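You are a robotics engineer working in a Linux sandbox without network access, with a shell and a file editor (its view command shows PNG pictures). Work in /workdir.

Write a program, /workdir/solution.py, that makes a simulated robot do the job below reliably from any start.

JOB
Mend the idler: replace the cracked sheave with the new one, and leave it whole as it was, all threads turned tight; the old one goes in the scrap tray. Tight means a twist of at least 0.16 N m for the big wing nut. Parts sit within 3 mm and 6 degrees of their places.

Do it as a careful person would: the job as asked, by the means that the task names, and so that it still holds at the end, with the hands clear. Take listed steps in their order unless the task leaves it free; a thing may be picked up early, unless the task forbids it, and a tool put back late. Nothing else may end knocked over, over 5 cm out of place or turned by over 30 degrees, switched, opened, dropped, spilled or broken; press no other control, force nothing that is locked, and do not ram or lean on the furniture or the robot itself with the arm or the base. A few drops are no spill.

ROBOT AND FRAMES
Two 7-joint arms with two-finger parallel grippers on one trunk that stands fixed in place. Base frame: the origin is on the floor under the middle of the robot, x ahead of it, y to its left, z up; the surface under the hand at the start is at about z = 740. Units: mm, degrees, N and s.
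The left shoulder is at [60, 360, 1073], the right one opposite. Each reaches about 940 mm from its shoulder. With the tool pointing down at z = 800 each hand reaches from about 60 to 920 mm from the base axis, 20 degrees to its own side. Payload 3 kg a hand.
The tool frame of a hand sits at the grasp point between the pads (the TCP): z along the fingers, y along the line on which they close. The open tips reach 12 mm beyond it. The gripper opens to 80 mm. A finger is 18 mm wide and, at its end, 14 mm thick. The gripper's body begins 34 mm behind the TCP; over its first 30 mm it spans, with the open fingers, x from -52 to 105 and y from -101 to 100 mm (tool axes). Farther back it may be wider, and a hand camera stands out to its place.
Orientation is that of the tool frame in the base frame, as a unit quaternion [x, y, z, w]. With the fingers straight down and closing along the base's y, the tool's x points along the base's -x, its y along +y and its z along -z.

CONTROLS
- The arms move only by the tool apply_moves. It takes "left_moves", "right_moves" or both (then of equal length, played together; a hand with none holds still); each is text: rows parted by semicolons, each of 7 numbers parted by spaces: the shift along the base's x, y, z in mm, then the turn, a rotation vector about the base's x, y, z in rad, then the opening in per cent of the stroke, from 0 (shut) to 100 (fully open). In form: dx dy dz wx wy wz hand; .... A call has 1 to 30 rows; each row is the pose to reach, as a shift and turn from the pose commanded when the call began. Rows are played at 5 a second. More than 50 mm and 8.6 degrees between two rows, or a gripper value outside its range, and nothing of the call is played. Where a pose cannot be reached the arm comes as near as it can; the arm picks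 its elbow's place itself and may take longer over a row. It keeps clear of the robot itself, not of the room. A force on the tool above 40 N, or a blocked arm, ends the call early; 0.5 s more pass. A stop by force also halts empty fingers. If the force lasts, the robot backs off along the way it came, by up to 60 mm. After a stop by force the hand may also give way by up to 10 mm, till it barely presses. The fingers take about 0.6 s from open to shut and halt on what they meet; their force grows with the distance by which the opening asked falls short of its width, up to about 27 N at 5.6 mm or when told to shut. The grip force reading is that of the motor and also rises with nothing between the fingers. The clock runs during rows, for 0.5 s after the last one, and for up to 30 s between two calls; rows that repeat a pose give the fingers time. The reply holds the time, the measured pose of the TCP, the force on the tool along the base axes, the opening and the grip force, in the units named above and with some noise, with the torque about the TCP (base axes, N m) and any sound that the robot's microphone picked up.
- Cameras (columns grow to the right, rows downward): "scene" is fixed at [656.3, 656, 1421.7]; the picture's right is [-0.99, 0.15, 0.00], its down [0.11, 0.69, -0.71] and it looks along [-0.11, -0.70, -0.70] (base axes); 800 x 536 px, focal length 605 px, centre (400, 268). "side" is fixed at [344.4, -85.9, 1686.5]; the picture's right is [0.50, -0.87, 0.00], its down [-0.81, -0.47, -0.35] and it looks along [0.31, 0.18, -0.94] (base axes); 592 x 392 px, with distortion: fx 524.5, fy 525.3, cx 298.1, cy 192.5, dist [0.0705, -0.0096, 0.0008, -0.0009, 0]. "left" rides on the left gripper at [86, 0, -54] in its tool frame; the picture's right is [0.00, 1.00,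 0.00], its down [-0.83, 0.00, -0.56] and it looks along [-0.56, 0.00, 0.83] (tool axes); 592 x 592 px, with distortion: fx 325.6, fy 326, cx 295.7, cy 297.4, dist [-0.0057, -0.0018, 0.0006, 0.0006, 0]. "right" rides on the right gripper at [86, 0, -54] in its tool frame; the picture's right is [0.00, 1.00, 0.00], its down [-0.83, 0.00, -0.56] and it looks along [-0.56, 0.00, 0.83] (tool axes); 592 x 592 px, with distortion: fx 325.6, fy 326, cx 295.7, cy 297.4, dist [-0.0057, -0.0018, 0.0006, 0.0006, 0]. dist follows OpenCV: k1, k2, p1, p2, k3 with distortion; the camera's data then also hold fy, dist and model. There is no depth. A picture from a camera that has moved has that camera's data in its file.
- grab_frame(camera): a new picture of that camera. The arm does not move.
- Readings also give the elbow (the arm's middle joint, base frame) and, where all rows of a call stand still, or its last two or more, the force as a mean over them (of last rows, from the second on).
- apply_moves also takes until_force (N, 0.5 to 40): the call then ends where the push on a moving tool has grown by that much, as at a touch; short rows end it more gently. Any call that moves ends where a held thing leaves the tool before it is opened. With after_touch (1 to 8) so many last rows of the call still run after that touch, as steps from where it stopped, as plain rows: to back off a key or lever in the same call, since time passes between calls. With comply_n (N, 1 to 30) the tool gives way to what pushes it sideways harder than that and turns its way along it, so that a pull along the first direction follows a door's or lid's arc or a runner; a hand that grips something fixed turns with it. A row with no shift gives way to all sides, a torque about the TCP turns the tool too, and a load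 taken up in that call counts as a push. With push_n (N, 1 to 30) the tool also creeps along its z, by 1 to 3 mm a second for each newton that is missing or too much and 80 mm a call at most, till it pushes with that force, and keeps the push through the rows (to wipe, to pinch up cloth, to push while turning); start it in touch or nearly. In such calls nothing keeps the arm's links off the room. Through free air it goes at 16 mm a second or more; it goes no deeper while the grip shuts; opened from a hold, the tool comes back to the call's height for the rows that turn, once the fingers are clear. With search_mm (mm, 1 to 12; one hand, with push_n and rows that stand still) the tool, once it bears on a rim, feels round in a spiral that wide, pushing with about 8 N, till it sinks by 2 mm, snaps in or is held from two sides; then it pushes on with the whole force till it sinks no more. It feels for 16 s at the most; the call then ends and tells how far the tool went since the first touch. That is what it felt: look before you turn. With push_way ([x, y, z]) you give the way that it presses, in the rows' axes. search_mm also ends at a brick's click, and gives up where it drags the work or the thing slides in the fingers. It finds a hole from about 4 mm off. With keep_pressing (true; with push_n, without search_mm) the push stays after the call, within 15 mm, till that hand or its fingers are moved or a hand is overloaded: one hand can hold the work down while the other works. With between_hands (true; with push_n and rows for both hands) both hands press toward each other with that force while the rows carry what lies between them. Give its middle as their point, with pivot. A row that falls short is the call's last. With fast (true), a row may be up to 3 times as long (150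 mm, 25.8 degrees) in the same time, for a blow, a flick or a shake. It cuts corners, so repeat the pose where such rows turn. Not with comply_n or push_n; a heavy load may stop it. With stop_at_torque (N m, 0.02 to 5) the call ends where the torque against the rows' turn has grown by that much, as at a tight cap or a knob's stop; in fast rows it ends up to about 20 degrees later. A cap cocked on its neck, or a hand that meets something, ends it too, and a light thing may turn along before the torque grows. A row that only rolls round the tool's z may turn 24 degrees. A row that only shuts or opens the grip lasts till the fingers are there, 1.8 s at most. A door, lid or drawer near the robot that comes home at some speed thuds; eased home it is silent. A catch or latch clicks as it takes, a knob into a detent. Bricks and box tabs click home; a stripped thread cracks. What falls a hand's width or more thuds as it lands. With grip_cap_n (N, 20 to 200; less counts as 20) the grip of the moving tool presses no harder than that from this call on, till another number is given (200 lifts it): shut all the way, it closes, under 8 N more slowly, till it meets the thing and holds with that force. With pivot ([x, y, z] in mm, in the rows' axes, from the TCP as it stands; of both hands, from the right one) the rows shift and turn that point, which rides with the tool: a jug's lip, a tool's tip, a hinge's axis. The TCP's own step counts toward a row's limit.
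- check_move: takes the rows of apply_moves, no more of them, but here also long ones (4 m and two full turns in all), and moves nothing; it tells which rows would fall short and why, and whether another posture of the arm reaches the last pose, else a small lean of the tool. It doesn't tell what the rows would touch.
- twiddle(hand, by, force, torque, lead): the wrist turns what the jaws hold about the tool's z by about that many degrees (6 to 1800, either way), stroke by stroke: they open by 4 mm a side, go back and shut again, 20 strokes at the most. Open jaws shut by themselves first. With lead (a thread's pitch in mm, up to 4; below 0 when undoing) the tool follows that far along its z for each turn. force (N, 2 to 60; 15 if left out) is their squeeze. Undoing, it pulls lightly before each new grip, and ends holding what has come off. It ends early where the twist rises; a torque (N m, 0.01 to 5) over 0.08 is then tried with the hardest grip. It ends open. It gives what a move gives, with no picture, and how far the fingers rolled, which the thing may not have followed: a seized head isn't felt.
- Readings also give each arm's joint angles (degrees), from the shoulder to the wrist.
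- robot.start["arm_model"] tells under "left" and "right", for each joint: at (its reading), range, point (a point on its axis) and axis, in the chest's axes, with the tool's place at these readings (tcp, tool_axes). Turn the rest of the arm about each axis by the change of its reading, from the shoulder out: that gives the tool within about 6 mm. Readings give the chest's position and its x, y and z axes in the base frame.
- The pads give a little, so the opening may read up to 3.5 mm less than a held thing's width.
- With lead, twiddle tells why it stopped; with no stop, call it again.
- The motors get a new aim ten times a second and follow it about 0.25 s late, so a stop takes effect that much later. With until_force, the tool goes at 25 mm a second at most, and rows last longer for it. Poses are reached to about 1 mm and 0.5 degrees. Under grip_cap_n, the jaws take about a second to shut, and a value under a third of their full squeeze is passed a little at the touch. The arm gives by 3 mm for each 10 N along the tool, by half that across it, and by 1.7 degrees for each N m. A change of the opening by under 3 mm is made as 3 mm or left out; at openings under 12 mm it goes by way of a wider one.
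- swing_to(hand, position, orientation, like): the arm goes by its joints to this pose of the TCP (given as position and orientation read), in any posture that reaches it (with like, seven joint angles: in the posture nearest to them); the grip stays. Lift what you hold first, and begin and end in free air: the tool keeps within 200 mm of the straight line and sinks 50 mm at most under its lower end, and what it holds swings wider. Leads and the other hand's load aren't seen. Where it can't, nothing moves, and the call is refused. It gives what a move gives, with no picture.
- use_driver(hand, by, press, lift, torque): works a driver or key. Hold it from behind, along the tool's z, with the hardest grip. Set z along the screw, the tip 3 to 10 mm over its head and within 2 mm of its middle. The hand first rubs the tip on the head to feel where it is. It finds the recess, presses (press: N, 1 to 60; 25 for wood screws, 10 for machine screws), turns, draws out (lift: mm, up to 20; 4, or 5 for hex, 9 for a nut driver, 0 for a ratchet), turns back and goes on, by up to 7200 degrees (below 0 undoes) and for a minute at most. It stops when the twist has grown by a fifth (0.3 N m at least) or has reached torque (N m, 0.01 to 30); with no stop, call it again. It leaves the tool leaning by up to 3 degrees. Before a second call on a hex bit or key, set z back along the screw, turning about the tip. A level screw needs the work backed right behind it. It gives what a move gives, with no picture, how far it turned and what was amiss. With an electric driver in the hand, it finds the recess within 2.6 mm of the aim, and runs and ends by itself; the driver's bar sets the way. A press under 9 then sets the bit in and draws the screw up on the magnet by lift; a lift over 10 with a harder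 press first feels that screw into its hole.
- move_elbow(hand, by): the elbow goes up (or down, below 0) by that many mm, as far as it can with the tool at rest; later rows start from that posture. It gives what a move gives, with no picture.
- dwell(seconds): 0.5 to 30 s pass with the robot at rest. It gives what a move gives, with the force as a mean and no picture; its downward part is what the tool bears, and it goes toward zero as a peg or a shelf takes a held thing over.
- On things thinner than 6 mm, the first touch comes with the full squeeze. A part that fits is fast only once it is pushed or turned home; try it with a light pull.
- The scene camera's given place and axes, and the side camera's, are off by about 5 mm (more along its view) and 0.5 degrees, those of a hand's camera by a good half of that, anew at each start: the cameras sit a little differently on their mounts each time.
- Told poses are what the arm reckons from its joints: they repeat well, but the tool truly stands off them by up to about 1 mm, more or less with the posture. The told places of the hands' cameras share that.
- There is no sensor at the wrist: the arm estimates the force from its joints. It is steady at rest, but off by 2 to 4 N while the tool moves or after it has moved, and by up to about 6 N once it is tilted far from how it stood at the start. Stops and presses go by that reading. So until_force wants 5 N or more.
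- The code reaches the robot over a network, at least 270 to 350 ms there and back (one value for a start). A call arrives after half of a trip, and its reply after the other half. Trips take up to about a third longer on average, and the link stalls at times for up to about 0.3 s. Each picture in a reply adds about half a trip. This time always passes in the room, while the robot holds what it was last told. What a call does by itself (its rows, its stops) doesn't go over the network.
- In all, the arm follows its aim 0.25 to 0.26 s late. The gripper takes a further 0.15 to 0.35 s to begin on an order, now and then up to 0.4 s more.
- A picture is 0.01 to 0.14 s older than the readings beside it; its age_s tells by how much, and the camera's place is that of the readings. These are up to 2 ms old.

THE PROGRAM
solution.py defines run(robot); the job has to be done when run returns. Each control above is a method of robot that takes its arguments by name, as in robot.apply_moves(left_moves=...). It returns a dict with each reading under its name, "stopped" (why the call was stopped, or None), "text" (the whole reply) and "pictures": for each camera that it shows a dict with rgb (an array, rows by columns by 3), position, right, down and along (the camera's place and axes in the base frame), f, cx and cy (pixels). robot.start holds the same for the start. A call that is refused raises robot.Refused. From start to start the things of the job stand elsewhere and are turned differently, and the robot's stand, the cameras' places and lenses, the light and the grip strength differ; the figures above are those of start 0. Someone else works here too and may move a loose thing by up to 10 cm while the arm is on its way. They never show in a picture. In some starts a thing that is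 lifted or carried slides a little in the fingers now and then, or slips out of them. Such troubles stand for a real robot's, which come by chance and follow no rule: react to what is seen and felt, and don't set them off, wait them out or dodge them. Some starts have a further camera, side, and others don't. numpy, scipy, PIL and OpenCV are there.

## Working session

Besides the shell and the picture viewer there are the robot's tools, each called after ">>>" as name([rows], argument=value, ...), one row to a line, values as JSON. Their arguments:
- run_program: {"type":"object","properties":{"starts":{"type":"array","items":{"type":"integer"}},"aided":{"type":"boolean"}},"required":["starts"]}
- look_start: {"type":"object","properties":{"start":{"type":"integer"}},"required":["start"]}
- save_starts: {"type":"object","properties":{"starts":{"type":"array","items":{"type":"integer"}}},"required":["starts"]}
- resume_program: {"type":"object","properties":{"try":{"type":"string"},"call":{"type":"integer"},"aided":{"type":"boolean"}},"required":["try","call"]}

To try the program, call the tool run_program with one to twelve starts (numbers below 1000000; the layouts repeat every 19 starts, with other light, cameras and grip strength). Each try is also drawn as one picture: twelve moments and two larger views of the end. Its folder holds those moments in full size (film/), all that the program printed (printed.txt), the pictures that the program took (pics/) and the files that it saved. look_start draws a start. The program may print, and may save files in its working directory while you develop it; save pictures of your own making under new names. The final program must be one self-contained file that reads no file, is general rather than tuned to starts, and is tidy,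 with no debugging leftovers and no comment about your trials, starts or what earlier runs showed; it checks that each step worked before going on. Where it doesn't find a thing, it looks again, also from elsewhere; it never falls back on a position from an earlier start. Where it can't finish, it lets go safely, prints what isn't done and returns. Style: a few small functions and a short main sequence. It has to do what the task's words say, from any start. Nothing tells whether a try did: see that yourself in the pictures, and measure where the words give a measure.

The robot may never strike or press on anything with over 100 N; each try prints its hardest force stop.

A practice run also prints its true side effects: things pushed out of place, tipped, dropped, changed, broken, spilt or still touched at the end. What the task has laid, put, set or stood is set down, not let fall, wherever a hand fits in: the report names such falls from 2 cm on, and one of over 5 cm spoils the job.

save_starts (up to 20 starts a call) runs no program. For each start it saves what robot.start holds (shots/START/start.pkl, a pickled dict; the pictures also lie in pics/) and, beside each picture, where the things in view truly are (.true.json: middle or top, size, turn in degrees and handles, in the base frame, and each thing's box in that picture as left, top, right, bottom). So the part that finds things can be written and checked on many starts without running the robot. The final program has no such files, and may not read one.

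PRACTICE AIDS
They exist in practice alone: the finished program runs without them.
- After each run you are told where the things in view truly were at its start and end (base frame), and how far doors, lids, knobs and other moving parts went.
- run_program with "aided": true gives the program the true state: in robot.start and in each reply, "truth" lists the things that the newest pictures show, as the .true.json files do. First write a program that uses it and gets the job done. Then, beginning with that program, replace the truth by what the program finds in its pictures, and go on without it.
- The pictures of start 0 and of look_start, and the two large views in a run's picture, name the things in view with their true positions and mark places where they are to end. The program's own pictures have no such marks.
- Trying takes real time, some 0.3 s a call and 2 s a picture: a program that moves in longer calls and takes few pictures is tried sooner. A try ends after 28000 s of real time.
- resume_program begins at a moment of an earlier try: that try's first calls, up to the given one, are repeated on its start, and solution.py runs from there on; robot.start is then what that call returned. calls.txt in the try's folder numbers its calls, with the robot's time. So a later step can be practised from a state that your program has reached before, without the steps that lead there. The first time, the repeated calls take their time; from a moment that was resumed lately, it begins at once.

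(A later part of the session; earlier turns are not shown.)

```bash
cd /workdir; ls; ls dev; wc -l dev/p*.py; cat dev/p1_vision.py
```

```text
base.py
dev
pics
runs
sheet.py
shots
solution.py
start0
v
F0.npy
bench1.py
build.py
col.py
dbg.py
dims.py
dims2.py
draw.py
ed.py
fix0.npy
load.py
p1_vision.py
p2_motion.py
p3_bench.py
p4_task.py
rv.py
t1.py
t10.py
t2.py
t3.py
t4.py
t5.py
t6.py
t7.py
t8.py
t9.py
vis.py
x1.py
x2.py
x3.py
x4.py
x5.py
  366 dev/p1_vision.py
  130 dev/p2_motion.py
  233 dev/p3_bench.py
  360 dev/p4_task.py
 1089 total
"""Mend the idler: strip the stud, scrap the cracked sheave, rebuild it with the new one.

Lengths are in mm and angles in degrees. A pose is a 4 x 4 matrix. A hand's pose has its origin at
the TCP, z up the fingers, y along their closing line and x away from the camera.
"""
from dataclasses import dataclass

import cv2
import numpy as np
from numpy.linalg import inv, norm
from scipy.spatial.transform import Rotation

TABLE = 740.0
CELL = 2.0
GRID = np.stack(np.meshgrid(np.arange(360, 1060, CELL), np.arange(-600, 640, CELL), indexing='ij'), -1)


class Setback(Exception):
    """A step went wrong in a way that another attempt can mend."""


class Stuck(Exception):
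    """The job cannot go on."""


# ---------------------------------------------------------------- geometry

def frame(place=(0, 0, 0), yaw=0.0, pitch=0.0, roll=0.0):
    pose = np.eye(4)
    pose[:3, :3] = Rotation.from_euler('ZYX', [yaw, pitch, roll], degrees=True).as_matrix()
    pose[:3, 3] = place
    return pose


def nudge(change):
    """The pose of a shift followed by a rotation vector."""
    pose = frame(change[:3])
    pose[:3, :3] = Rotation.from_rotvec(change[3:], degrees=True).as_matrix()
    return pose


def up(height):
    return frame((0, 0, height))


def apply(pose, points):
    return np.asarray(points) @ pose[:3, :3].T + pose[:3, 3]


def yaw_of(pose):
    return np.degrees(np.arctan2(-pose[0, 1], pose[1, 1]))


def tilt_of(pose):
    return np.degrees(np.arccos(np.clip(pose[2, 2], -1, 1)))


def upright(pose):
    return tilt_of(pose) < 45


def heading(vector):
    return np.degrees(np.arctan2(vector[1], vector[0]))


def wrap(angle, period=360):
    return (angle + period / 2) % period - period / 2


# ---------------------------------------------------------------- the parts and their edges

def circle(radius, x=0.0):
    angle = np.linspace(0, 2 * np.pi, int(16 + 3 * radius), endpoint=False)
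    return np.c_[x + radius * np.cos(angle), radius * np.sin(angle)]


def polygon(corners, step):
    corners = np.array(corners, float)
    return np.vstack([np.linspace(a, b, int(norm(b - a) / step) + 1, endpoint=False)
                      for a, b in zip(corners, np.roll(corners, -1, 0))])


def oblong(back, front, half, step):
    return polygon([(back, -half), (front, -half), (front, half), (back, half)], step)


def rim(outline, height, sense=1, wall=True):
    """Edge elements round a level face: each a point, its tangent and its two faces' normals."""
    after = np.roll(outline, -1, 0)
    along = (after - outline) / norm(after - outline, axis=1)[:, None]
    zero = np.zeros(len(outline))
    face = np.c_[zero, zero, zero + sense]
    side = np.c_[along[:, 1], -along[:, 0], zero] * wall
    return np.stack([np.c_[(outline + after) / 2, zero + height], np.c_[along, zero], face, side], 1)


def prism(outline, height, bevel=0.0, holes=()):
    """The rims of an upright body and of its holes, and the lines that run up its wall."""
    edges = [rim(outline, height - bevel), rim(outline, bevel, -1)]
    for hole in holes:
        edges += [rim(hole, height - 0.3, 1, False), rim(hole, 0.3, -1, False)]
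    side, upward = edges[0][:, 3], edges[0][:, 2]
    for z in np.linspace(0, height, int(height / 2.5) + 3)[1:-1]:
        edges.append(np.stack([np.c_[outline, np.full(len(side), z)], upward, side, np.roll(side, 1, 0)], 1))
    return np.vstack(edges)


def moved(edges, pose):
    result = edges @ pose[:3, :3].T
    result[:, 0] += pose[:3, 3]
    return result


def facing(edges):
    """Which edges show from the origin: sharp ones with a face toward it, smooth ones on the skyline."""
    away = (edges[:, 2:] * edges[:, :1]).sum(2)
    smooth = (edges[:, 2] * edges[:, 3]).sum(1) > 0.9
    return (away.min(1) < 0) & ~(smooth & (away.max(1) < 0))


@dataclass(eq=False)
class Part:
    """A part's own frame stands on its underside, with z along the bore that takes the stud."""
    name: str
    edges: np.ndarray
    middle: tuple        # the middle of its body
    size: float          # about how wide it looks
    colour: tuple        # log red and log blue against the table's green, and the spread of each
    period: int          # the turn after which it looks the same; 0 if it is round
    rests: tuple = (0,)  # the rolls at which it can lie on a level top
    seat: float = 0.0    # the height of its underside above the table when it is fitted
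    grip: float = 0.0    # the TCP's height above its underside when it is held
    width: float = 0.0   # across the jaws

    def points(self, pose):
        return apply(pose, self.edges[:, 0])

    def lying(self, place, attitude):
        """Its pose in an attitude, resting on a level top with its middle over a place."""
        turned = attitude @ frame(np.negative(self.middle))
        return frame(place) @ up(-min(self.points(turned)[:, 2].min(), turned[2, 3])) @ turned

    def settled(self, pose):
        """A measured pose, put flat or at rest on the table if it is within the error of that."""
        heights = self.points(pose)[:, 2] - TABLE
        if self in (FOOT, TRAY) or upright(pose) and heights.max() < self.edges[:, 0, 2].max() + 3:
            return frame((*pose[:2, 3], TABLE), yaw_of(pose))
        return up(-heights.min()) @ pose if heights.min() < 2.5 else pose

    def attitudes(self, leaning=False):
        """Enough ways of lying, or of leaning on something, to try when looking for it."""
        for pitch, roll in LEANS if leaning else [(0, roll) for roll in self.rests]:
            period = self.period if pitch == roll == 0 else 360 if self.period else 180
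            for yaw in np.arange(0, period or 1, 5 if self.size > 30 and not leaning else 12):
                yield frame(yaw=yaw, pitch=pitch, roll=roll)


LEANS = (0, 0), (0, 30), (0, -30), (0, 60), (0, -60), (25, 0), (-25, 0)
GREY = (0.12, 0.15, 0.06, 0.07)
WING = moved(prism(polygon([(9.5, 3.2), (16.3, 5.6), (22.7, 14.9), (19.3, 22.3), (11, 19.7), (7.7, 11)], 2), 3.7),
             frame((0, 1.85, 0), roll=90))
WHEEL = prism(circle(27), 17.6, 0.65, [circle(6.2)])

FOOT = Part('idler', np.vstack([rim(oblong(-52.6, 96.5, 39.7, 3), 17.6), rim(circle(3.1), 76.2, 1, False),
                                rim(circle(2.6, 50), 66.2, 1, False)]), (22, 0, 18), 100, GREY, 360)
TRAY = Part('scrap tray', rim(oblong(-65, 65, 55, 4), 30), (0, 0, 20), 110, (0.72, 0.05, 0.2, 0.1), 180)
OLD = Part('cracked sheave', WHEEL, (0, 0, 9), 54, (0.31, -0.31, 0.08, 0.07), 0, (0, 90), 24, 21, 53)
NEW = Part('new sheave', WHEEL, (0, 0, 9), 54, GREY, 0, (0, 90), 24, 21, 53)
SPACER = Part('spacer', prism(circle(11), 9.6, 0.3, [circle(6.3)]), (0, 0, 5), 22, GREY, 0, (0, 90), 42, 14, 21.5)
GUARD = Part('cable guard', prism(oblong(-16, 66, 15, 2), 8, 0.35, [circle(6.5), circle(4.6, 50)]),
             (25, 0, 4), 40, (0.28, -0.8, 0.13, 0.2), 360, (0, 90), 52, 13, 29.5)
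NUT = Part('wing nut', np.vstack([prism(circle(9), 11.1, 0.7, [circle(4.6)]), WING, moved(WING, frame(yaw=180))]),
           (0, 0, 11), 24, GREY, 180, (0, 122, 90), 60, 14.5, 17.5)


def assembly(parts):
    """The edges of the foot with these parts fitted."""
    return np.vstack([FOOT.edges] + [moved(part.edges, up(part.seat)) for part in parts])


# ---------------------------------------------------------------- pictures

def sample(image, uv):
    return cv2.remap(image, uv.astype(np.float32), None, cv2.INTER_CUBIC, borderMode=cv2.BORDER_REPLICATE)


def blur(image, sigma):
    return cv2.GaussianBlur(image.astype(np.float32), (0, 0), sigma)


class View:
    """A hand camera's picture, with the camera's corrected pose."""

    def __init__(self, picture, correction, opening):
        self.told = np.eye(4)
        self.told[:3] = np.array([picture[key] for key in ('right', 'down', 'along', 'position')]).T
        self.pose = self.told @ correction
        self.opening = opening
        self.focal, self.centre = np.array([[picture['f'], picture['fy']], [picture['cx'], picture['cy']]])
        self.distortion = picture['dist'][:4]
        self.rgb = picture['rgb']  #DBG
        smooth = blur(picture['rgb'], 0.7) + 6
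        self.light = np.log(smooth[..., 1])
        tint = blur(np.log(smooth[..., ::2]) - self.light[..., None], 1.0)
        table = (tint.sum(2) < -0.17) & (tint[..., 0] < 0.05) & (tint[..., 1] > -0.4)
        self.tint = tint - np.median(tint[table] if table.any() else tint.reshape(-1, 2), axis=0)
        root = np.sqrt(smooth)
        self.tone = root / 2 - 0.3 * root.mean(2, keepdims=True)
        down, right = np.gradient(self.tone, axis=(0, 1))
        grain = ((right + 1j * down) ** 2).sum(2)
        grain /= abs(grain) + 0.08 ** 2
        self.grain, self.coarse = (blur(grain.real, sigma) + 1j * blur(grain.imag, sigma) for sigma in (0.6, 1.5))

    def pixels(self, points):
        """Where points in the camera's frame lie in the picture."""
        xy = points[..., :2] / np.maximum(points[..., 2:], 1)
        r2 = np.minimum((xy ** 2).sum(-1, keepdims=True), 4)
        k1, k2, p1, p2 = self.distortion
        bent = xy * (1 + k1 * r2 + k2 * r2 ** 2 + 2 * (xy @ [[p2], [p1]])) + r2 * np.array([p2, p1])
        return bent * self.focal + self.centre

    def unhidden(self, uv):
        """Which pixels lie in the picture and clear of the hand's own fingers."""
        u, v = uv[..., 0], uv[..., 1]
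        between = abs(u - self.centre[0]) < 1.6 * self.opening + 14
        return (abs(uv - self.centre).max(-1) < 290) & ((v < 385) | between & (v < 545))

    def plan(self, image, height):
        """An image laid out on GRID at a height above the table, and which cells the picture shows."""
        uv = self.pixels(apply(inv(self.pose), np.dstack([GRID, np.full(GRID.shape[:2], TABLE + height)])))
        return sample(image.astype(np.float32), uv), self.unhidden(uv) & (uv[..., 1] < 385)

    def outline(self, edges):
        """Of edges in the camera's frame: which are seen, their pixels and their normals there."""
        uv = self.pixels(edges[:, 0])
        along = self.pixels(edges[:, 0] + 0.1 * edges[:, 1]) - uv
        normal = along[:, ::-1] * [1, -1] / (norm(along, axis=1)[:, None] + 1e-9)
        seen = facing(edges) & self.unhidden(uv)
        return seen, uv[seen], normal[seen]

    def score(self, edges, pose):
        """How much of a model's outline the picture bears out, from 0 to 1."""
        local = moved(edges, inv(self.pose) @ pose)
        _, uv, normal = self.outline(local)
        u, v = np.rint(uv).astype(int).T
        return ((normal @ [1, -1j]) ** 2 @ self.grain[v, u]).real / max(len(uv), 0.8 * facing(local).sum(), 1)

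    def slide(self, edges, pose, reach):
        """Slide a model up to `reach` mm in its level: its best rough score, and its pose there."""
        local = moved(edges, inv(self.pose) @ pose)
        local = local[facing(local)]
        local = local[::1 + len(local) // 140]
        seen, uv, normal = self.outline(local)
        if seen.sum() < 10:
            return 0.0, pose
        middle = local[seen, 0].mean(0)
        per_mm = self.pixels(middle + inv(self.pose)[:3, :2].T) - self.pixels(middle)
        steps = np.linspace(-reach, reach, 2 * int(reach * norm(per_mm[0]) / 2.5 + 1) + 1)
        shifts = np.stack(np.meshgrid(steps, steps), -1).reshape(-1, 2)
        at = np.clip(np.rint(uv[:, None] + shifts @ per_mm).astype(int), 0, len(self.grain) - 1)
        scores = ((normal @ [1, -1j]) ** 2 @ self.coarse[at[..., 1], at[..., 0]]).real
        return scores.max() / max(len(uv), 0.8 * len(local)), frame((*shifts[scores.argmax()], 0)) @ pose

    def trace(self, edges, reach):
        """The picture's edges within `reach` pixels of a model's: which are seen, pixels, normals, weights."""
        seen, uv, normal = self.outline(edges)
        if not seen.any():
            return seen, uv, normal, np.zeros(0)
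        steps = np.arange(-reach - 1, reach + 1.01, 0.5)
        ahead, behind = (sample(self.tone, uv[:, None] + (steps + side)[:, None] * normal[:, None])
                         for side in (0.75, -0.75))
        contrast = cv2.blur(norm(ahead - behind, axis=2), (1, 3))
        left, mid, right = contrast[:, :-2], contrast[:, 1:-1], contrast[:, 2:]
        peaks = np.where((mid >= left) & (mid > right), mid, 0)
        best = np.arange(len(uv)), np.argmax(np.sqrt(peaks) * np.exp(-0.5 * (steps[1:-1] / reach) ** 2), 1)
        fine = (right - left)[best] / np.maximum((2 * mid - left - right)[best], 1e-6) / 4
        offset = steps[1:-1][best[1]] + np.clip(fine, -0.25, 0.25)
        return seen, uv + offset[:, None] * normal, normal, peaks[best] ** 2 / (peaks[best] ** 2 + 0.15 ** 2)

    def sightings(self, part, area):
        """Middles of the patches in an area of GRID that have a part's colour and size, the clearest first."""
        colours = [thing.colour for thing in ((FOOT, OLD, GUARD) if part is FOOT else (part,))]
        like = sum(np.exp(-0.5 * (((self.tint - colour[:2]) / colour[2:]) ** 2).sum(2)) for colour in colours)
        if part is NEW:
            like *= np.clip((self.light - blur(self.light, 30)) / 0.4, 0, 1)
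        if part in (NUT, SPACER):
            like = (0.3 + like) * abs(self.grain)
        height = part.middle[2]
        like, shown = self.plan(like, height)
        like, scale = like * (shown & area), part.size / CELL / 3
        response = blur(like, scale) - blur(like, 2.5 * scale)
        peaks = (response == cv2.dilate(response, np.ones((9, 9)))) & (response > 0.03)
        return [np.r_[place, TABLE + height] for place in GRID[peaks][np.argsort(-response[peaks])]]

    def tells_apart(self, part, pose):
        """The two sheaves share a shape: whether the colour at this pose is right for the part."""
        face = apply(inv(self.pose) @ pose, rim(circle(17), 9)[:, 0])
        blue = np.median(sample(self.tint, self.pixels(face)[None])[..., 1])
        return part not in (OLD, NEW) or (blue < (OLD.colour[1] + NEW.colour[1]) / 2) == (part is OLD)

    def level_with(self, point, z):
        """The point at height z that lies on the same line of sight."""
        eye = self.pose[:3, 3]
        return eye + (point - eye) * (z - eye[2]) / (point[2] - eye[2])


def fit(views, edges, pose, play, camera_play=(0,) * 6, reaches=(6, 4, 2.5, 1.5, 1.5)):
    """Fit a model to the views' edges, given how far its pose and the camera's may be off in each freedom.

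    Returns how well it matches and the pose; the views take the camera's correction.
    """
    play = np.r_[play, camera_play]
    free, x = np.flatnonzero(play), np.zeros(12)

    def placed(x):
        return [moved(edges, inv(view.pose @ nudge(x[6:])) @ pose @ nudge(x[:6])) for view in views]

    def misfit(x):
        return np.concatenate([((view.pixels(local[seen, 0]) - uv) * normal).sum(1)
                               for view, local, (seen, uv, normal, _) in zip(views, placed(x), traces)])

    for reach in reaches:
        traces = [view.trace(local, reach) for view, local in zip(views, placed(x))]
        strength, error = np.concatenate([trace[3] for trace in traces]), misfit(x)
        slope = np.array([misfit(x + 0.01 * np.eye(12)[k]) - error for k in free]).T / 0.01
        step, prior = np.zeros(len(free)), play[free] ** -2.0
        for _ in range(6):
            weighted = slope.T * strength / (reach ** 2 + 9 * (error + slope @ step) ** 2)
            step = -np.linalg.solve(weighted @ slope + np.diag(prior), weighted @ error + prior * x[free])
        x[free] += step
    fit.last = dict(placed=list(zip(views, placed(x))), found=traces)  #DBG
    for view in views:
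        view.pose = view.pose @ nudge(x[6:])
    pose = pose @ nudge(x[:6])
    return np.mean([view.score(edges, pose) for view in views]), pose


def ranked(results):
    return sorted(results, key=lambda result: -result[0]) or [(0.0, None)]


def guesses(view, part, edges, point, levels, leaning=False):
    """The ways a part may lie where a patch of its colour was seen, the likeliest first."""
    places = [(*view.level_with(point, point[2] + level)[:2], TABLE + level) for level in levels]
    return ranked(view.slide(edges, part.lying(place, attitude), 8 + part.size / 7)
                  for attitude in part.attitudes(leaning) for place in places)


def recognise(views, part, edges, points, levels, leaning):
    """Scores and poses for a part that two views may show near one of the points, the best first."""
    first, second = views
    lean = 0 if part in (FOOT, TRAY) else 8
    play = (5, 5, 5, lean, lean, 8 if part.period else 0)
    tries = ranked(guess for point in points for guess in guesses(first, part, edges, point, levels, leaning)[:4])
    results = []
    for _, pose in tries[:12]:
        _, pose = fit([first], edges, pose, play, reaches=(10, 6, 4, 2))
        middle = apply(pose, part.middle)
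        shifts = [first.level_with(middle, middle[2] + rise) - middle for rise in range(-12, 13, 2)]
        _, pose = ranked(second.slide(edges, frame(shift) @ pose, 1) for shift in shifts)[0]
        results.append(fit(views, edges, pose, play))
        if part is NUT:
            spun = [results[-1][1] @ frame(yaw=spin) for spin in range(0, 180, 3)]
            pose = max(spun, key=lambda pose: sum(view.score(edges, pose) for view in views))
            results.append(fit(views, edges, pose, play, reaches=(2.5, 1.5, 1.5)))
    return ranked(result for result in results if first.tells_apart(part, result[1]))
```

```bash
cd /workdir; cat dev/p2_motion.py; cat dev/p3_bench.py
```

```text
# ---------------------------------------------------------------- the arms

CLEAR = 862.0  # TCP height at which a carried part passes over everything
REACH = 775.0  # from the shoulder, level
HAND_TO_TOOL = frame(pitch=180)
CAMERA_IN_HAND = frame((-86, 0, 54), pitch=180 - 34.2) @ frame(yaw=90)


def turn_between(start, end):
    """The rotation vector from one hand pose to another that keeps within the wrist's range."""
    turn = Rotation.from_matrix(end[:3, :3] @ start[:3, :3].T).as_rotvec(degrees=True)
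    swing = yaw_of(end) - yaw_of(start)
    return turn * (1 - 360 / norm(turn)) if abs(swing) > 90 and turn[2] * swing < 0 else turn


def path(start, end, pace, twist):
    """Poses from start to end, at most `pace` mm and `twist` degrees apart."""
    shift, turn = (end - start)[:3, 3], turn_between(start, end)
    count = int(max(norm(shift) / pace, norm(turn) / twist) + 0.999) or 1
    parts = np.arange(1, count + 1) / count
    return [frame(start[:3, 3] + part * shift) @ nudge(np.r_[0, 0, 0, part * turn]) @ frame(-start[:3, 3]) @ start
            for part in parts]


def at_height(pose, z):
    return up(z - pose[2, 3]) @ pose


class Arm:
    def __init__(self, robot, side):
        self.robot, self.side = robot, side
        self.sign = 1 if side == 'left' else -1
        self.shoulder = np.array([60, 360 * self.sign])
        self.sweep = np.array([-90, 90]) - 20 * self.sign  # yaws for work on the stud
        self.yaws = np.array([-115, 115]) - 35 * self.sign  # yaws the wrist can take
        self.correction = np.eye(4)
        self.read(robot.start)
        self.pose, self.opening = self.measured, 80
        self.load = self.held = None  # the part being carried, and its pose in the hand

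    def read(self, reply):
        self.measured = frame(reply[self.side + '_position'])
        self.measured[:3, :3] = Rotation.from_quat(reply[self.side + '_orientation']).as_matrix()
        self.measured = self.measured @ HAND_TO_TOOL
        self.width = reply[self.side + '_gripper_width']
        self.torque = reply[self.side + '_moment'][2]
        self.force = reply[self.side + '_contact_force']  #DBG

    def go(self, *stops, pace=40, twist=8, **limits):
        """Pass through hand poses and jaw openings. Returns False if one of the limits ended the move."""
        rows, pose = [], self.pose
        for stop in stops:
            if np.isscalar(stop):
                self.opening, stop = min(stop, 80), pose
            rows += [(step, self.opening) for step in path(pose, stop, pace, twist)]
            pose = stop
        for first in range(0, len(rows), 30):
            batch = rows[first:first + 30]
            text = ';'.join(' '.join('%.5f' % value for value in (
                *(step - self.pose)[:3, 3], *np.radians(turn_between(self.pose, step)), opening / 0.8))
                for step, opening in batch)
            reply = self.robot.apply_moves(**{self.side + '_moves': text}, **limits)
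            self.read(reply)
            self.pose = batch[-1][0]
            log('  go', self.side[0], 't%.0f' % reply['time_s'], show(self.pose), '->', show(self.measured), 'w', self.width, 'E', np.int32(reply[self.side + '_elbow']), 'F', self.force, 'Mz', self.torque, limits or '', reply['stopped'] or '', *extras(reply))  #DBG
            short = norm((self.measured - self.pose)[:3, 3]) > 7 or norm(turn_between(self.pose, self.measured)) > 6
            if short or reply['stopped'] or 'push_n' in limits:
                self.pose = self.measured
            if self.load and self.width < 3:
                raise Setback('the %s slipped out' % self.load.name)
            if reply['stopped']:
                if 'left the tool' in reply['stopped'] or not limits:
                    raise Setback(reply['stopped'])
                return False
            if short and 'push_n' not in limits:
                raise Setback('the %s hand fell short' % self.side)
        return True

    def travel(self, goal, *then, height=CLEAR):
        """Rise clear of things, cross to above the goal, and come down to it."""
        start, cruise = self.pose, max(height, min(self.pose[2, 3], goal[2, 3]))
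        rise = [frame((*start[:2, 3], cruise), yaw_of(start))] if start[2, 3] < cruise - 3 else []
        cross = [at_height(goal, cruise)] if goal[2, 3] < cruise - 3 else []
        self.go(*rise, *cross, goal, *then)

    def lower(self, goal, force=6):
        """Feel the way to a pose; returns how far above it the hand stopped."""
        self.go(goal, pace=4, until_force=force)
        return self.pose[2, 3] - goal[2, 3]

    def release(self, opening):
        """Open the jaws, then rise clear."""
        self.load = None
        self.go(opening, self.pose, at_height(self.pose, max(self.pose[2, 3], CLEAR)))

    def look(self):
        reply = self.robot.grab_frame(camera=self.side)
        view = View(reply['pictures'][self.side], self.correction, self.width)
        self.pose = view.told @ inv(CAMERA_IN_HAND)
        note_picture(self, reply, view)  #DBG
        return view

    def distance(self, points):
        return norm(np.asarray(points)[..., :2] - self.shoulder, axis=-1)

    def within_reach(self, pose):
        offset = pose[:2, 3] - self.shoulder
        return frame((*(offset * min(REACH / norm(offset) - 1, 0)), 0)) @ pose

    def can_turn_to(self, yaw):
        return self.yaws[0] <= yaw <= self.yaws[1]

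    def swept(self, yaw):
        """Of a yaw and its opposite, the one that lies in the sweep."""
        return self.sweep.mean() + wrap(yaw - self.sweep.mean(), 180)

    def withdraw(self):
        self.travel(frame((480, 430 * self.sign, 1040)), 80)


def intrusion(hand, opening, points):
    """How deep the worst of the points lies in the hand and its camera; below zero, the gap to them."""
    local = apply(inv(hand), points)
    local[:, 1] = abs(local[:, 1])
    half = opening / 2
    boxes = np.array([[(-9, half, -12), (9, half + 15, 99)], [(-11, half, 8), (11, half + 26, 99)],
                      [(-26, -1e3, 34), (26, 101, 200)], [(-105, -1e3, 37), (52, 30, 200)]])
    return np.minimum(local - boxes[:, :1], boxes[:, 1:] - local).min(2).max()


# ---------------------------------------------------------------- the bench

def clearance(cells):
    """For each cell of GRID, the distance to the nearest of these cells."""
    return cv2.distanceTransform(np.uint8(~cells), cv2.DIST_L2, 5) * CELL


class Bench:
    """What is known of the table: where it is bare, where the leaflet stands and where the parts are."""

    def __init__(self, robot):
        self.arms = Arm(robot, 'left'), Arm(robot, 'right')
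        self.busy = None
        self.bare = np.zeros(GRID.shape[:2], bool)
        self.area = self.leaflet = None
        self.poses = {}
        self.stack = [OLD, SPACER, GUARD, NUT]  # what is on the stud
        self.fallen = set()  # the parts that fell and have not been set down since
        self.missed = None  # the part that the last grip failed to take

    @property
    def stud(self):
        return self.poses[FOOT][:3, 3]

    def middle(self, part):
        return apply(self.poses[part], part.middle)

    def in_tray(self, part):
        return (abs(apply(inv(self.poses[TRAY]), self.middle(part))) < (62, 52, 35)).all()

    def buried(self, point):
        """Whether a point lies in or under something on the stud, where no loose part can show."""
        local = apply(inv(self.poses[FOOT]), point)
        return any((part.edges[:, 0].min(0) + (4, 4, -9) < local).all()
                   and (local < part.edges[:, 0].max(0) + (-4, -4, part.seat)).all() for part in self.stack)

    def edges(self, part):
        return assembly([p for p in self.stack if p not in (SPACER, NUT)]) if part is FOOT else part.edges

    def take(self, arm):
        """Make this the working arm, with the other one out of its way."""
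        if self.busy not in (None, arm):
            self.busy.withdraw()
        self.busy = arm
        return arm

    def arm_for(self, *points):
        """The arm that reaches all the points best, or else the one nearest to the first."""
        arm = min(self.arms, key=lambda arm: arm.distance(points).max())
        if arm.distance(points).max() > REACH:
            arm = min(self.arms, key=lambda arm: arm.distance(points[0]))
        return self.take(arm)

    def look(self, arm):
        view = arm.look()
        tint, shown = view.plan(view.tint, 0)
        self.bare[shown] = (norm(tint, axis=2) < 0.11)[shown]
        return view

    def look_at(self, arm, point, yaw=0, aside=0, height=CLEAR):
        """A picture of a point from nearly straight above."""
        pose = arm.within_reach(frame((*point[:2], height), yaw) @ frame((25, aside, 0)))
        while intrusion(pose, 80, self.leaflet) > -12:
            pose = frame((-5, 0, 0)) @ pose
        arm.travel(pose)
        return self.look(arm)

    def survey(self, x=560, y=230):
        """Pictures of the whole table; the first ones also map it."""
        views, bare = [], np.zeros_like(self.bare)
        for arm in sorted(self.arms, key=lambda arm: arm is not self.busy):
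            self.take(arm).travel(frame((x, y * arm.sign, 1040)), 80)
            views.append(self.look(arm))
            bare |= self.bare & views[-1].plan(views[-1].light, 0)[1]
        self.bare |= bare
        if self.area is None:
            self.area = cv2.morphologyEx(np.uint8(~bare), cv2.MORPH_OPEN, np.ones((51, 101))) == 0
            back = np.array([GRID[column, k][-1] for k, column in enumerate(self.area.T)
                             if k % 5 == 0 and (column & bare[:, k]).any()])
            self.leaflet = np.array([(x + 0.45 * h, y, TABLE + h) for x, y in back[back[:, 0] > 750]
                                     for h in range(0, 290, 10)])
        return views

    def footprint(self, part):
        """The cells of GRID under a part."""
        cells = np.int32((part.points(self.poses[part])[:, :2] - GRID[0, 0]) / CELL)
        return cv2.fillConvexPoly(np.zeros(self.bare.shape, np.uint8), cv2.convexHull(cells[:, ::-1].copy()), 1) > 0

    def clutter(self, part):
        """The cells of GRID taken by anything other than this part."""
        taken = ~self.bare & (clearance(self.footprint(part)) > 16)
        return np.any([taken] + [self.footprint(other) for other in self.poses if other is not part], axis=0)

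    def obstacles(self, part):
        """Points on everything that the hand has to miss when it handles a part."""
        ground = np.dstack([GRID, TABLE + np.where(self.clutter(part), 10, -4)])[::2, ::2][self.area[::2, ::2]]
        posts = [(x + dx, dy, z) for x, top in ((0, 76), (50, 66)) for z in range(top, 18, -6)
                 for dx, dy in circle(5)[::4] if x or part not in self.stack]
        others = [other.points(pose) for other, pose in self.poses.items() if other is not part]
        return np.vstack([ground, apply(self.poses[FOOT], posts), self.leaflet, *others])

    def room(self, part):
        """For each cell of GRID, how far it is from other things and from the table's edge."""
        return clearance(cv2.medianBlur(np.uint8(self.clutter(part) | ~self.area), 3) > 0)

    def free_spot(self, part, arms, wanted):
        """A bare place near the idler, with room for the hand, that these arms reach."""
        room, away = self.room(part), norm(GRID - self.middle(FOOT)[:2], axis=2)
        usable = (room > 45) & (away > 155) & (GRID[..., 0] < self.leaflet[:, 0].min() - 100)
        for arm in arms:
            usable &= arm.distance(GRID) < REACH - 10
        if not usable.any():
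            raise Stuck('there is no free place on the table')
        return np.r_[GRID[usable][np.argmax((np.minimum(room, wanted) - 0.15 * away)[usable])], TABLE]


# ---------------------------------------------------------------- finding things

SURE = {FOOT: 0.42, TRAY: 0.6, OLD: 0.55, NEW: 0.55, SPACER: 0.55, GUARD: 0.55, NUT: 0.37}  # scores in a search
AS_EXPECTED = 0.28  # the score that confirms a thing where it should be


def hints(bench, part):
    """Places to look for a part: where it was, then what overviews from several places show."""
    if part in bench.poses:
        yield bench.middle(part)
    for x, y in ((560, 230), (640, 130), (500, 330)):
        seen = ranked(guesses(view, part, bench.edges(part), point, (0,))[0]
                      for view in bench.survey(x, y) for point in view.sightings(part, bench.area)[:6])
        tried = []
        for score, pose in seen:
            if score > 0 and len(tried) < 3 and all(norm(apply(pose, part.middle) - old) > 40 for old in tried):
                tried.append(apply(pose, part.middle))
                log('  hint', part.name, '%.2f' % score, show(pose))  #DBG
                yield tried[-1]


def find(bench, part, *goal):
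    """Find a part by two close pictures, taken by the arm that suits it and its goal. Returns the pictures."""
    big = part in (FOOT, TRAY)
    searches = [((-5, 0, 5), False)] if big else [((0, 16), False), ((0, 17, 42, 58), True)]
    for hint in hints(bench, part):
        arm = bench.arm_for(hint, *goal)
        views = [bench.look_at(arm, hint, aside=side, height=890) for side in (-40, 40)]
        near = bench.area & (norm(GRID - hint[:2], axis=2) < 130)
        points = [hint] + views[0].sightings(part, near)[:1 if big else 3 if part.size > 30 else 6]
        for levels, leaning in searches:
            results = recognise(views, part, bench.edges(part), points, levels, leaning)
            log('find', part.name, '%.2f' % results[0][0], show(results[0][1]), truth_of(part, results[0][1]), 'leaning' * leaning)  #DBG
            for score, pose in results:
                if score > SURE[part] and (big or not bench.buried(apply(pose, part.middle))):
                    bench.poses[part] = part.settled(pose)
                    return views
    raise Stuck('the %s cannot be found' % part.name)


def place_idler(bench, views, **camera):
    """Measure the foot, which stands flat on the table, and with it all that is fitted."""
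    start = frame((*bench.stud[:2], TABLE), yaw_of(bench.poses[FOOT]))
    score, pose = fit(views, bench.edges(FOOT), start, (3, 3, 0, 0, 0, 3), **camera)
    log('idler', '%.2f' % score, show(pose), truth_of(FOOT, pose))  #DBG
    if score < AS_EXPECTED:
        raise Setback('the idler is not where it was')
    for part in bench.stack:
        if part in bench.poses:
            bench.poses[part] = pose @ inv(bench.poses[FOOT]) @ bench.poses[part]
    bench.poses[FOOT] = pose


def calibrate(bench, arm):
    """Learn how the arm's camera truly sits by viewing the idler from all round."""
    views = [bench.look_at(bench.take(arm), bench.stud, height=900)]
    near = bench.area & (norm(GRID - bench.stud[:2], axis=2) < 130)
    edges, points = bench.edges(FOOT), [bench.middle(FOOT)] + views[0].sightings(FOOT, near)[:1]
    tries = ranked(guess for point in points for guess in guesses(views[0], FOOT, edges, point, (-5, 0, 5)))[:8]
    score, pose = ranked(fit(views, edges, pose, (5, 5, 5, 0, 0, 5), reaches=(10, 6, 4, 2)) for _, pose in tries)[0]
    log('calibrate', arm.side, '%.2f' % score, show(pose))  #DBG
    if score < SURE[FOOT]:
        find(bench, FOOT)
        raise Setback('the idler is not where it was')
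    bench.poses[FOOT] = pose
    for yaw in (None, 70, -50, -110):
        if yaw is not None:
            views.append(bench.look_at(arm, bench.stud, yaw * arm.sign))
        place_idler(bench, views, camera_play=(2.5, 2.5, 5, 0.2, 0.2, 0.2), reaches=(14, 9, 6, 4, 2.5, 1.5, 1.5))
        arm.correction = inv(views[0].told) @ views[0].pose
    log('correction', arm.side, arm.correction[:3, 3], Rotation.from_matrix(arm.correction[:3, :3]).as_rotvec(degrees=True))  #DBG
    return True


def on_stud(bench, views, part):
    """The score and the pose of a part on the stud, at whatever height."""
    play, results = (0.5, 0.5, 1, 2, 2, 5 if part.period else 0), []
    for z in np.arange(part.seat, 70, 2):
        poses = [bench.poses[FOOT] @ frame((0, 0, z), yaw) for yaw in range(0, part.period or 1, 6)]
        pose = max(poses, key=lambda pose: sum(view.slide(part.edges, pose, 0.5)[0] for view in views))
        score, pose = fit(views, part.edges, pose, play, reaches=(4, 2.5, 1.5))
        results.append((score if z == part.seat or part is NUT else score - 0.2, pose))
    return ranked(results)[0]


def locate(bench, part, *goal):
    """Find a part, on the stud or loose, and make the arm that suits it the working one."""
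    if part in bench.stack or part in bench.poses and norm((bench.middle(part) - bench.stud)[:2]) < 60:
        views = find(bench, FOOT, *goal)
        place_idler(bench, views)
        score, pose = on_stud(bench, views, part)
        log('on stud', part.name, '%.2f' % score, show(inv(bench.poses[FOOT]) @ pose))  #DBG
        if score > AS_EXPECTED:
            bench.poses[part] = pose
            bench.stack += [] if part in bench.stack else [part]
            return
        bench.poses.setdefault(part, pose)
        bench.stack = [other for other in bench.stack if other is not part]
    find(bench, part, *goal)


def check_load(arm, view):
    """Measure anew how the carried part lies in the hand, as it may have slid."""
    part, spin = arm.load, 3 if arm.load.period else 0
    score, pose = fit([view], part.edges, arm.pose @ arm.held, (1, 0.5, 0.3, 0.7, 0.7, spin))
    slid = ranked(view.slide(part.edges, arm.pose @ frame((0, 0, z), pitch=pitch) @ arm.held, 6)
                  for z in range(-10, 5, 2) for pitch in range(-30, 31, 10))[:4]
    other = ranked(fit([view], part.edges, guess, (3, 3, 3, 6, 6, spin)) for _, guess in slid)[0]
    log('in hand', part.name, '%.2f' % score, show(inv(arm.pose) @ pose), '| free %.2f' % other[0], show(inv(arm.pose) @ other[1]), '| was', show(arm.held), truth_of(part, pose))  #DBG
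    if other[0] > score + 0.05:
        score, pose = other
    if score > AS_EXPECTED:
        arm.held = inv(arm.pose) @ pose
    if score <= AS_EXPECTED or tilt_of(arm.held) > 12:
        raise Setback('the %s has turned in the fingers' % part.name)
```

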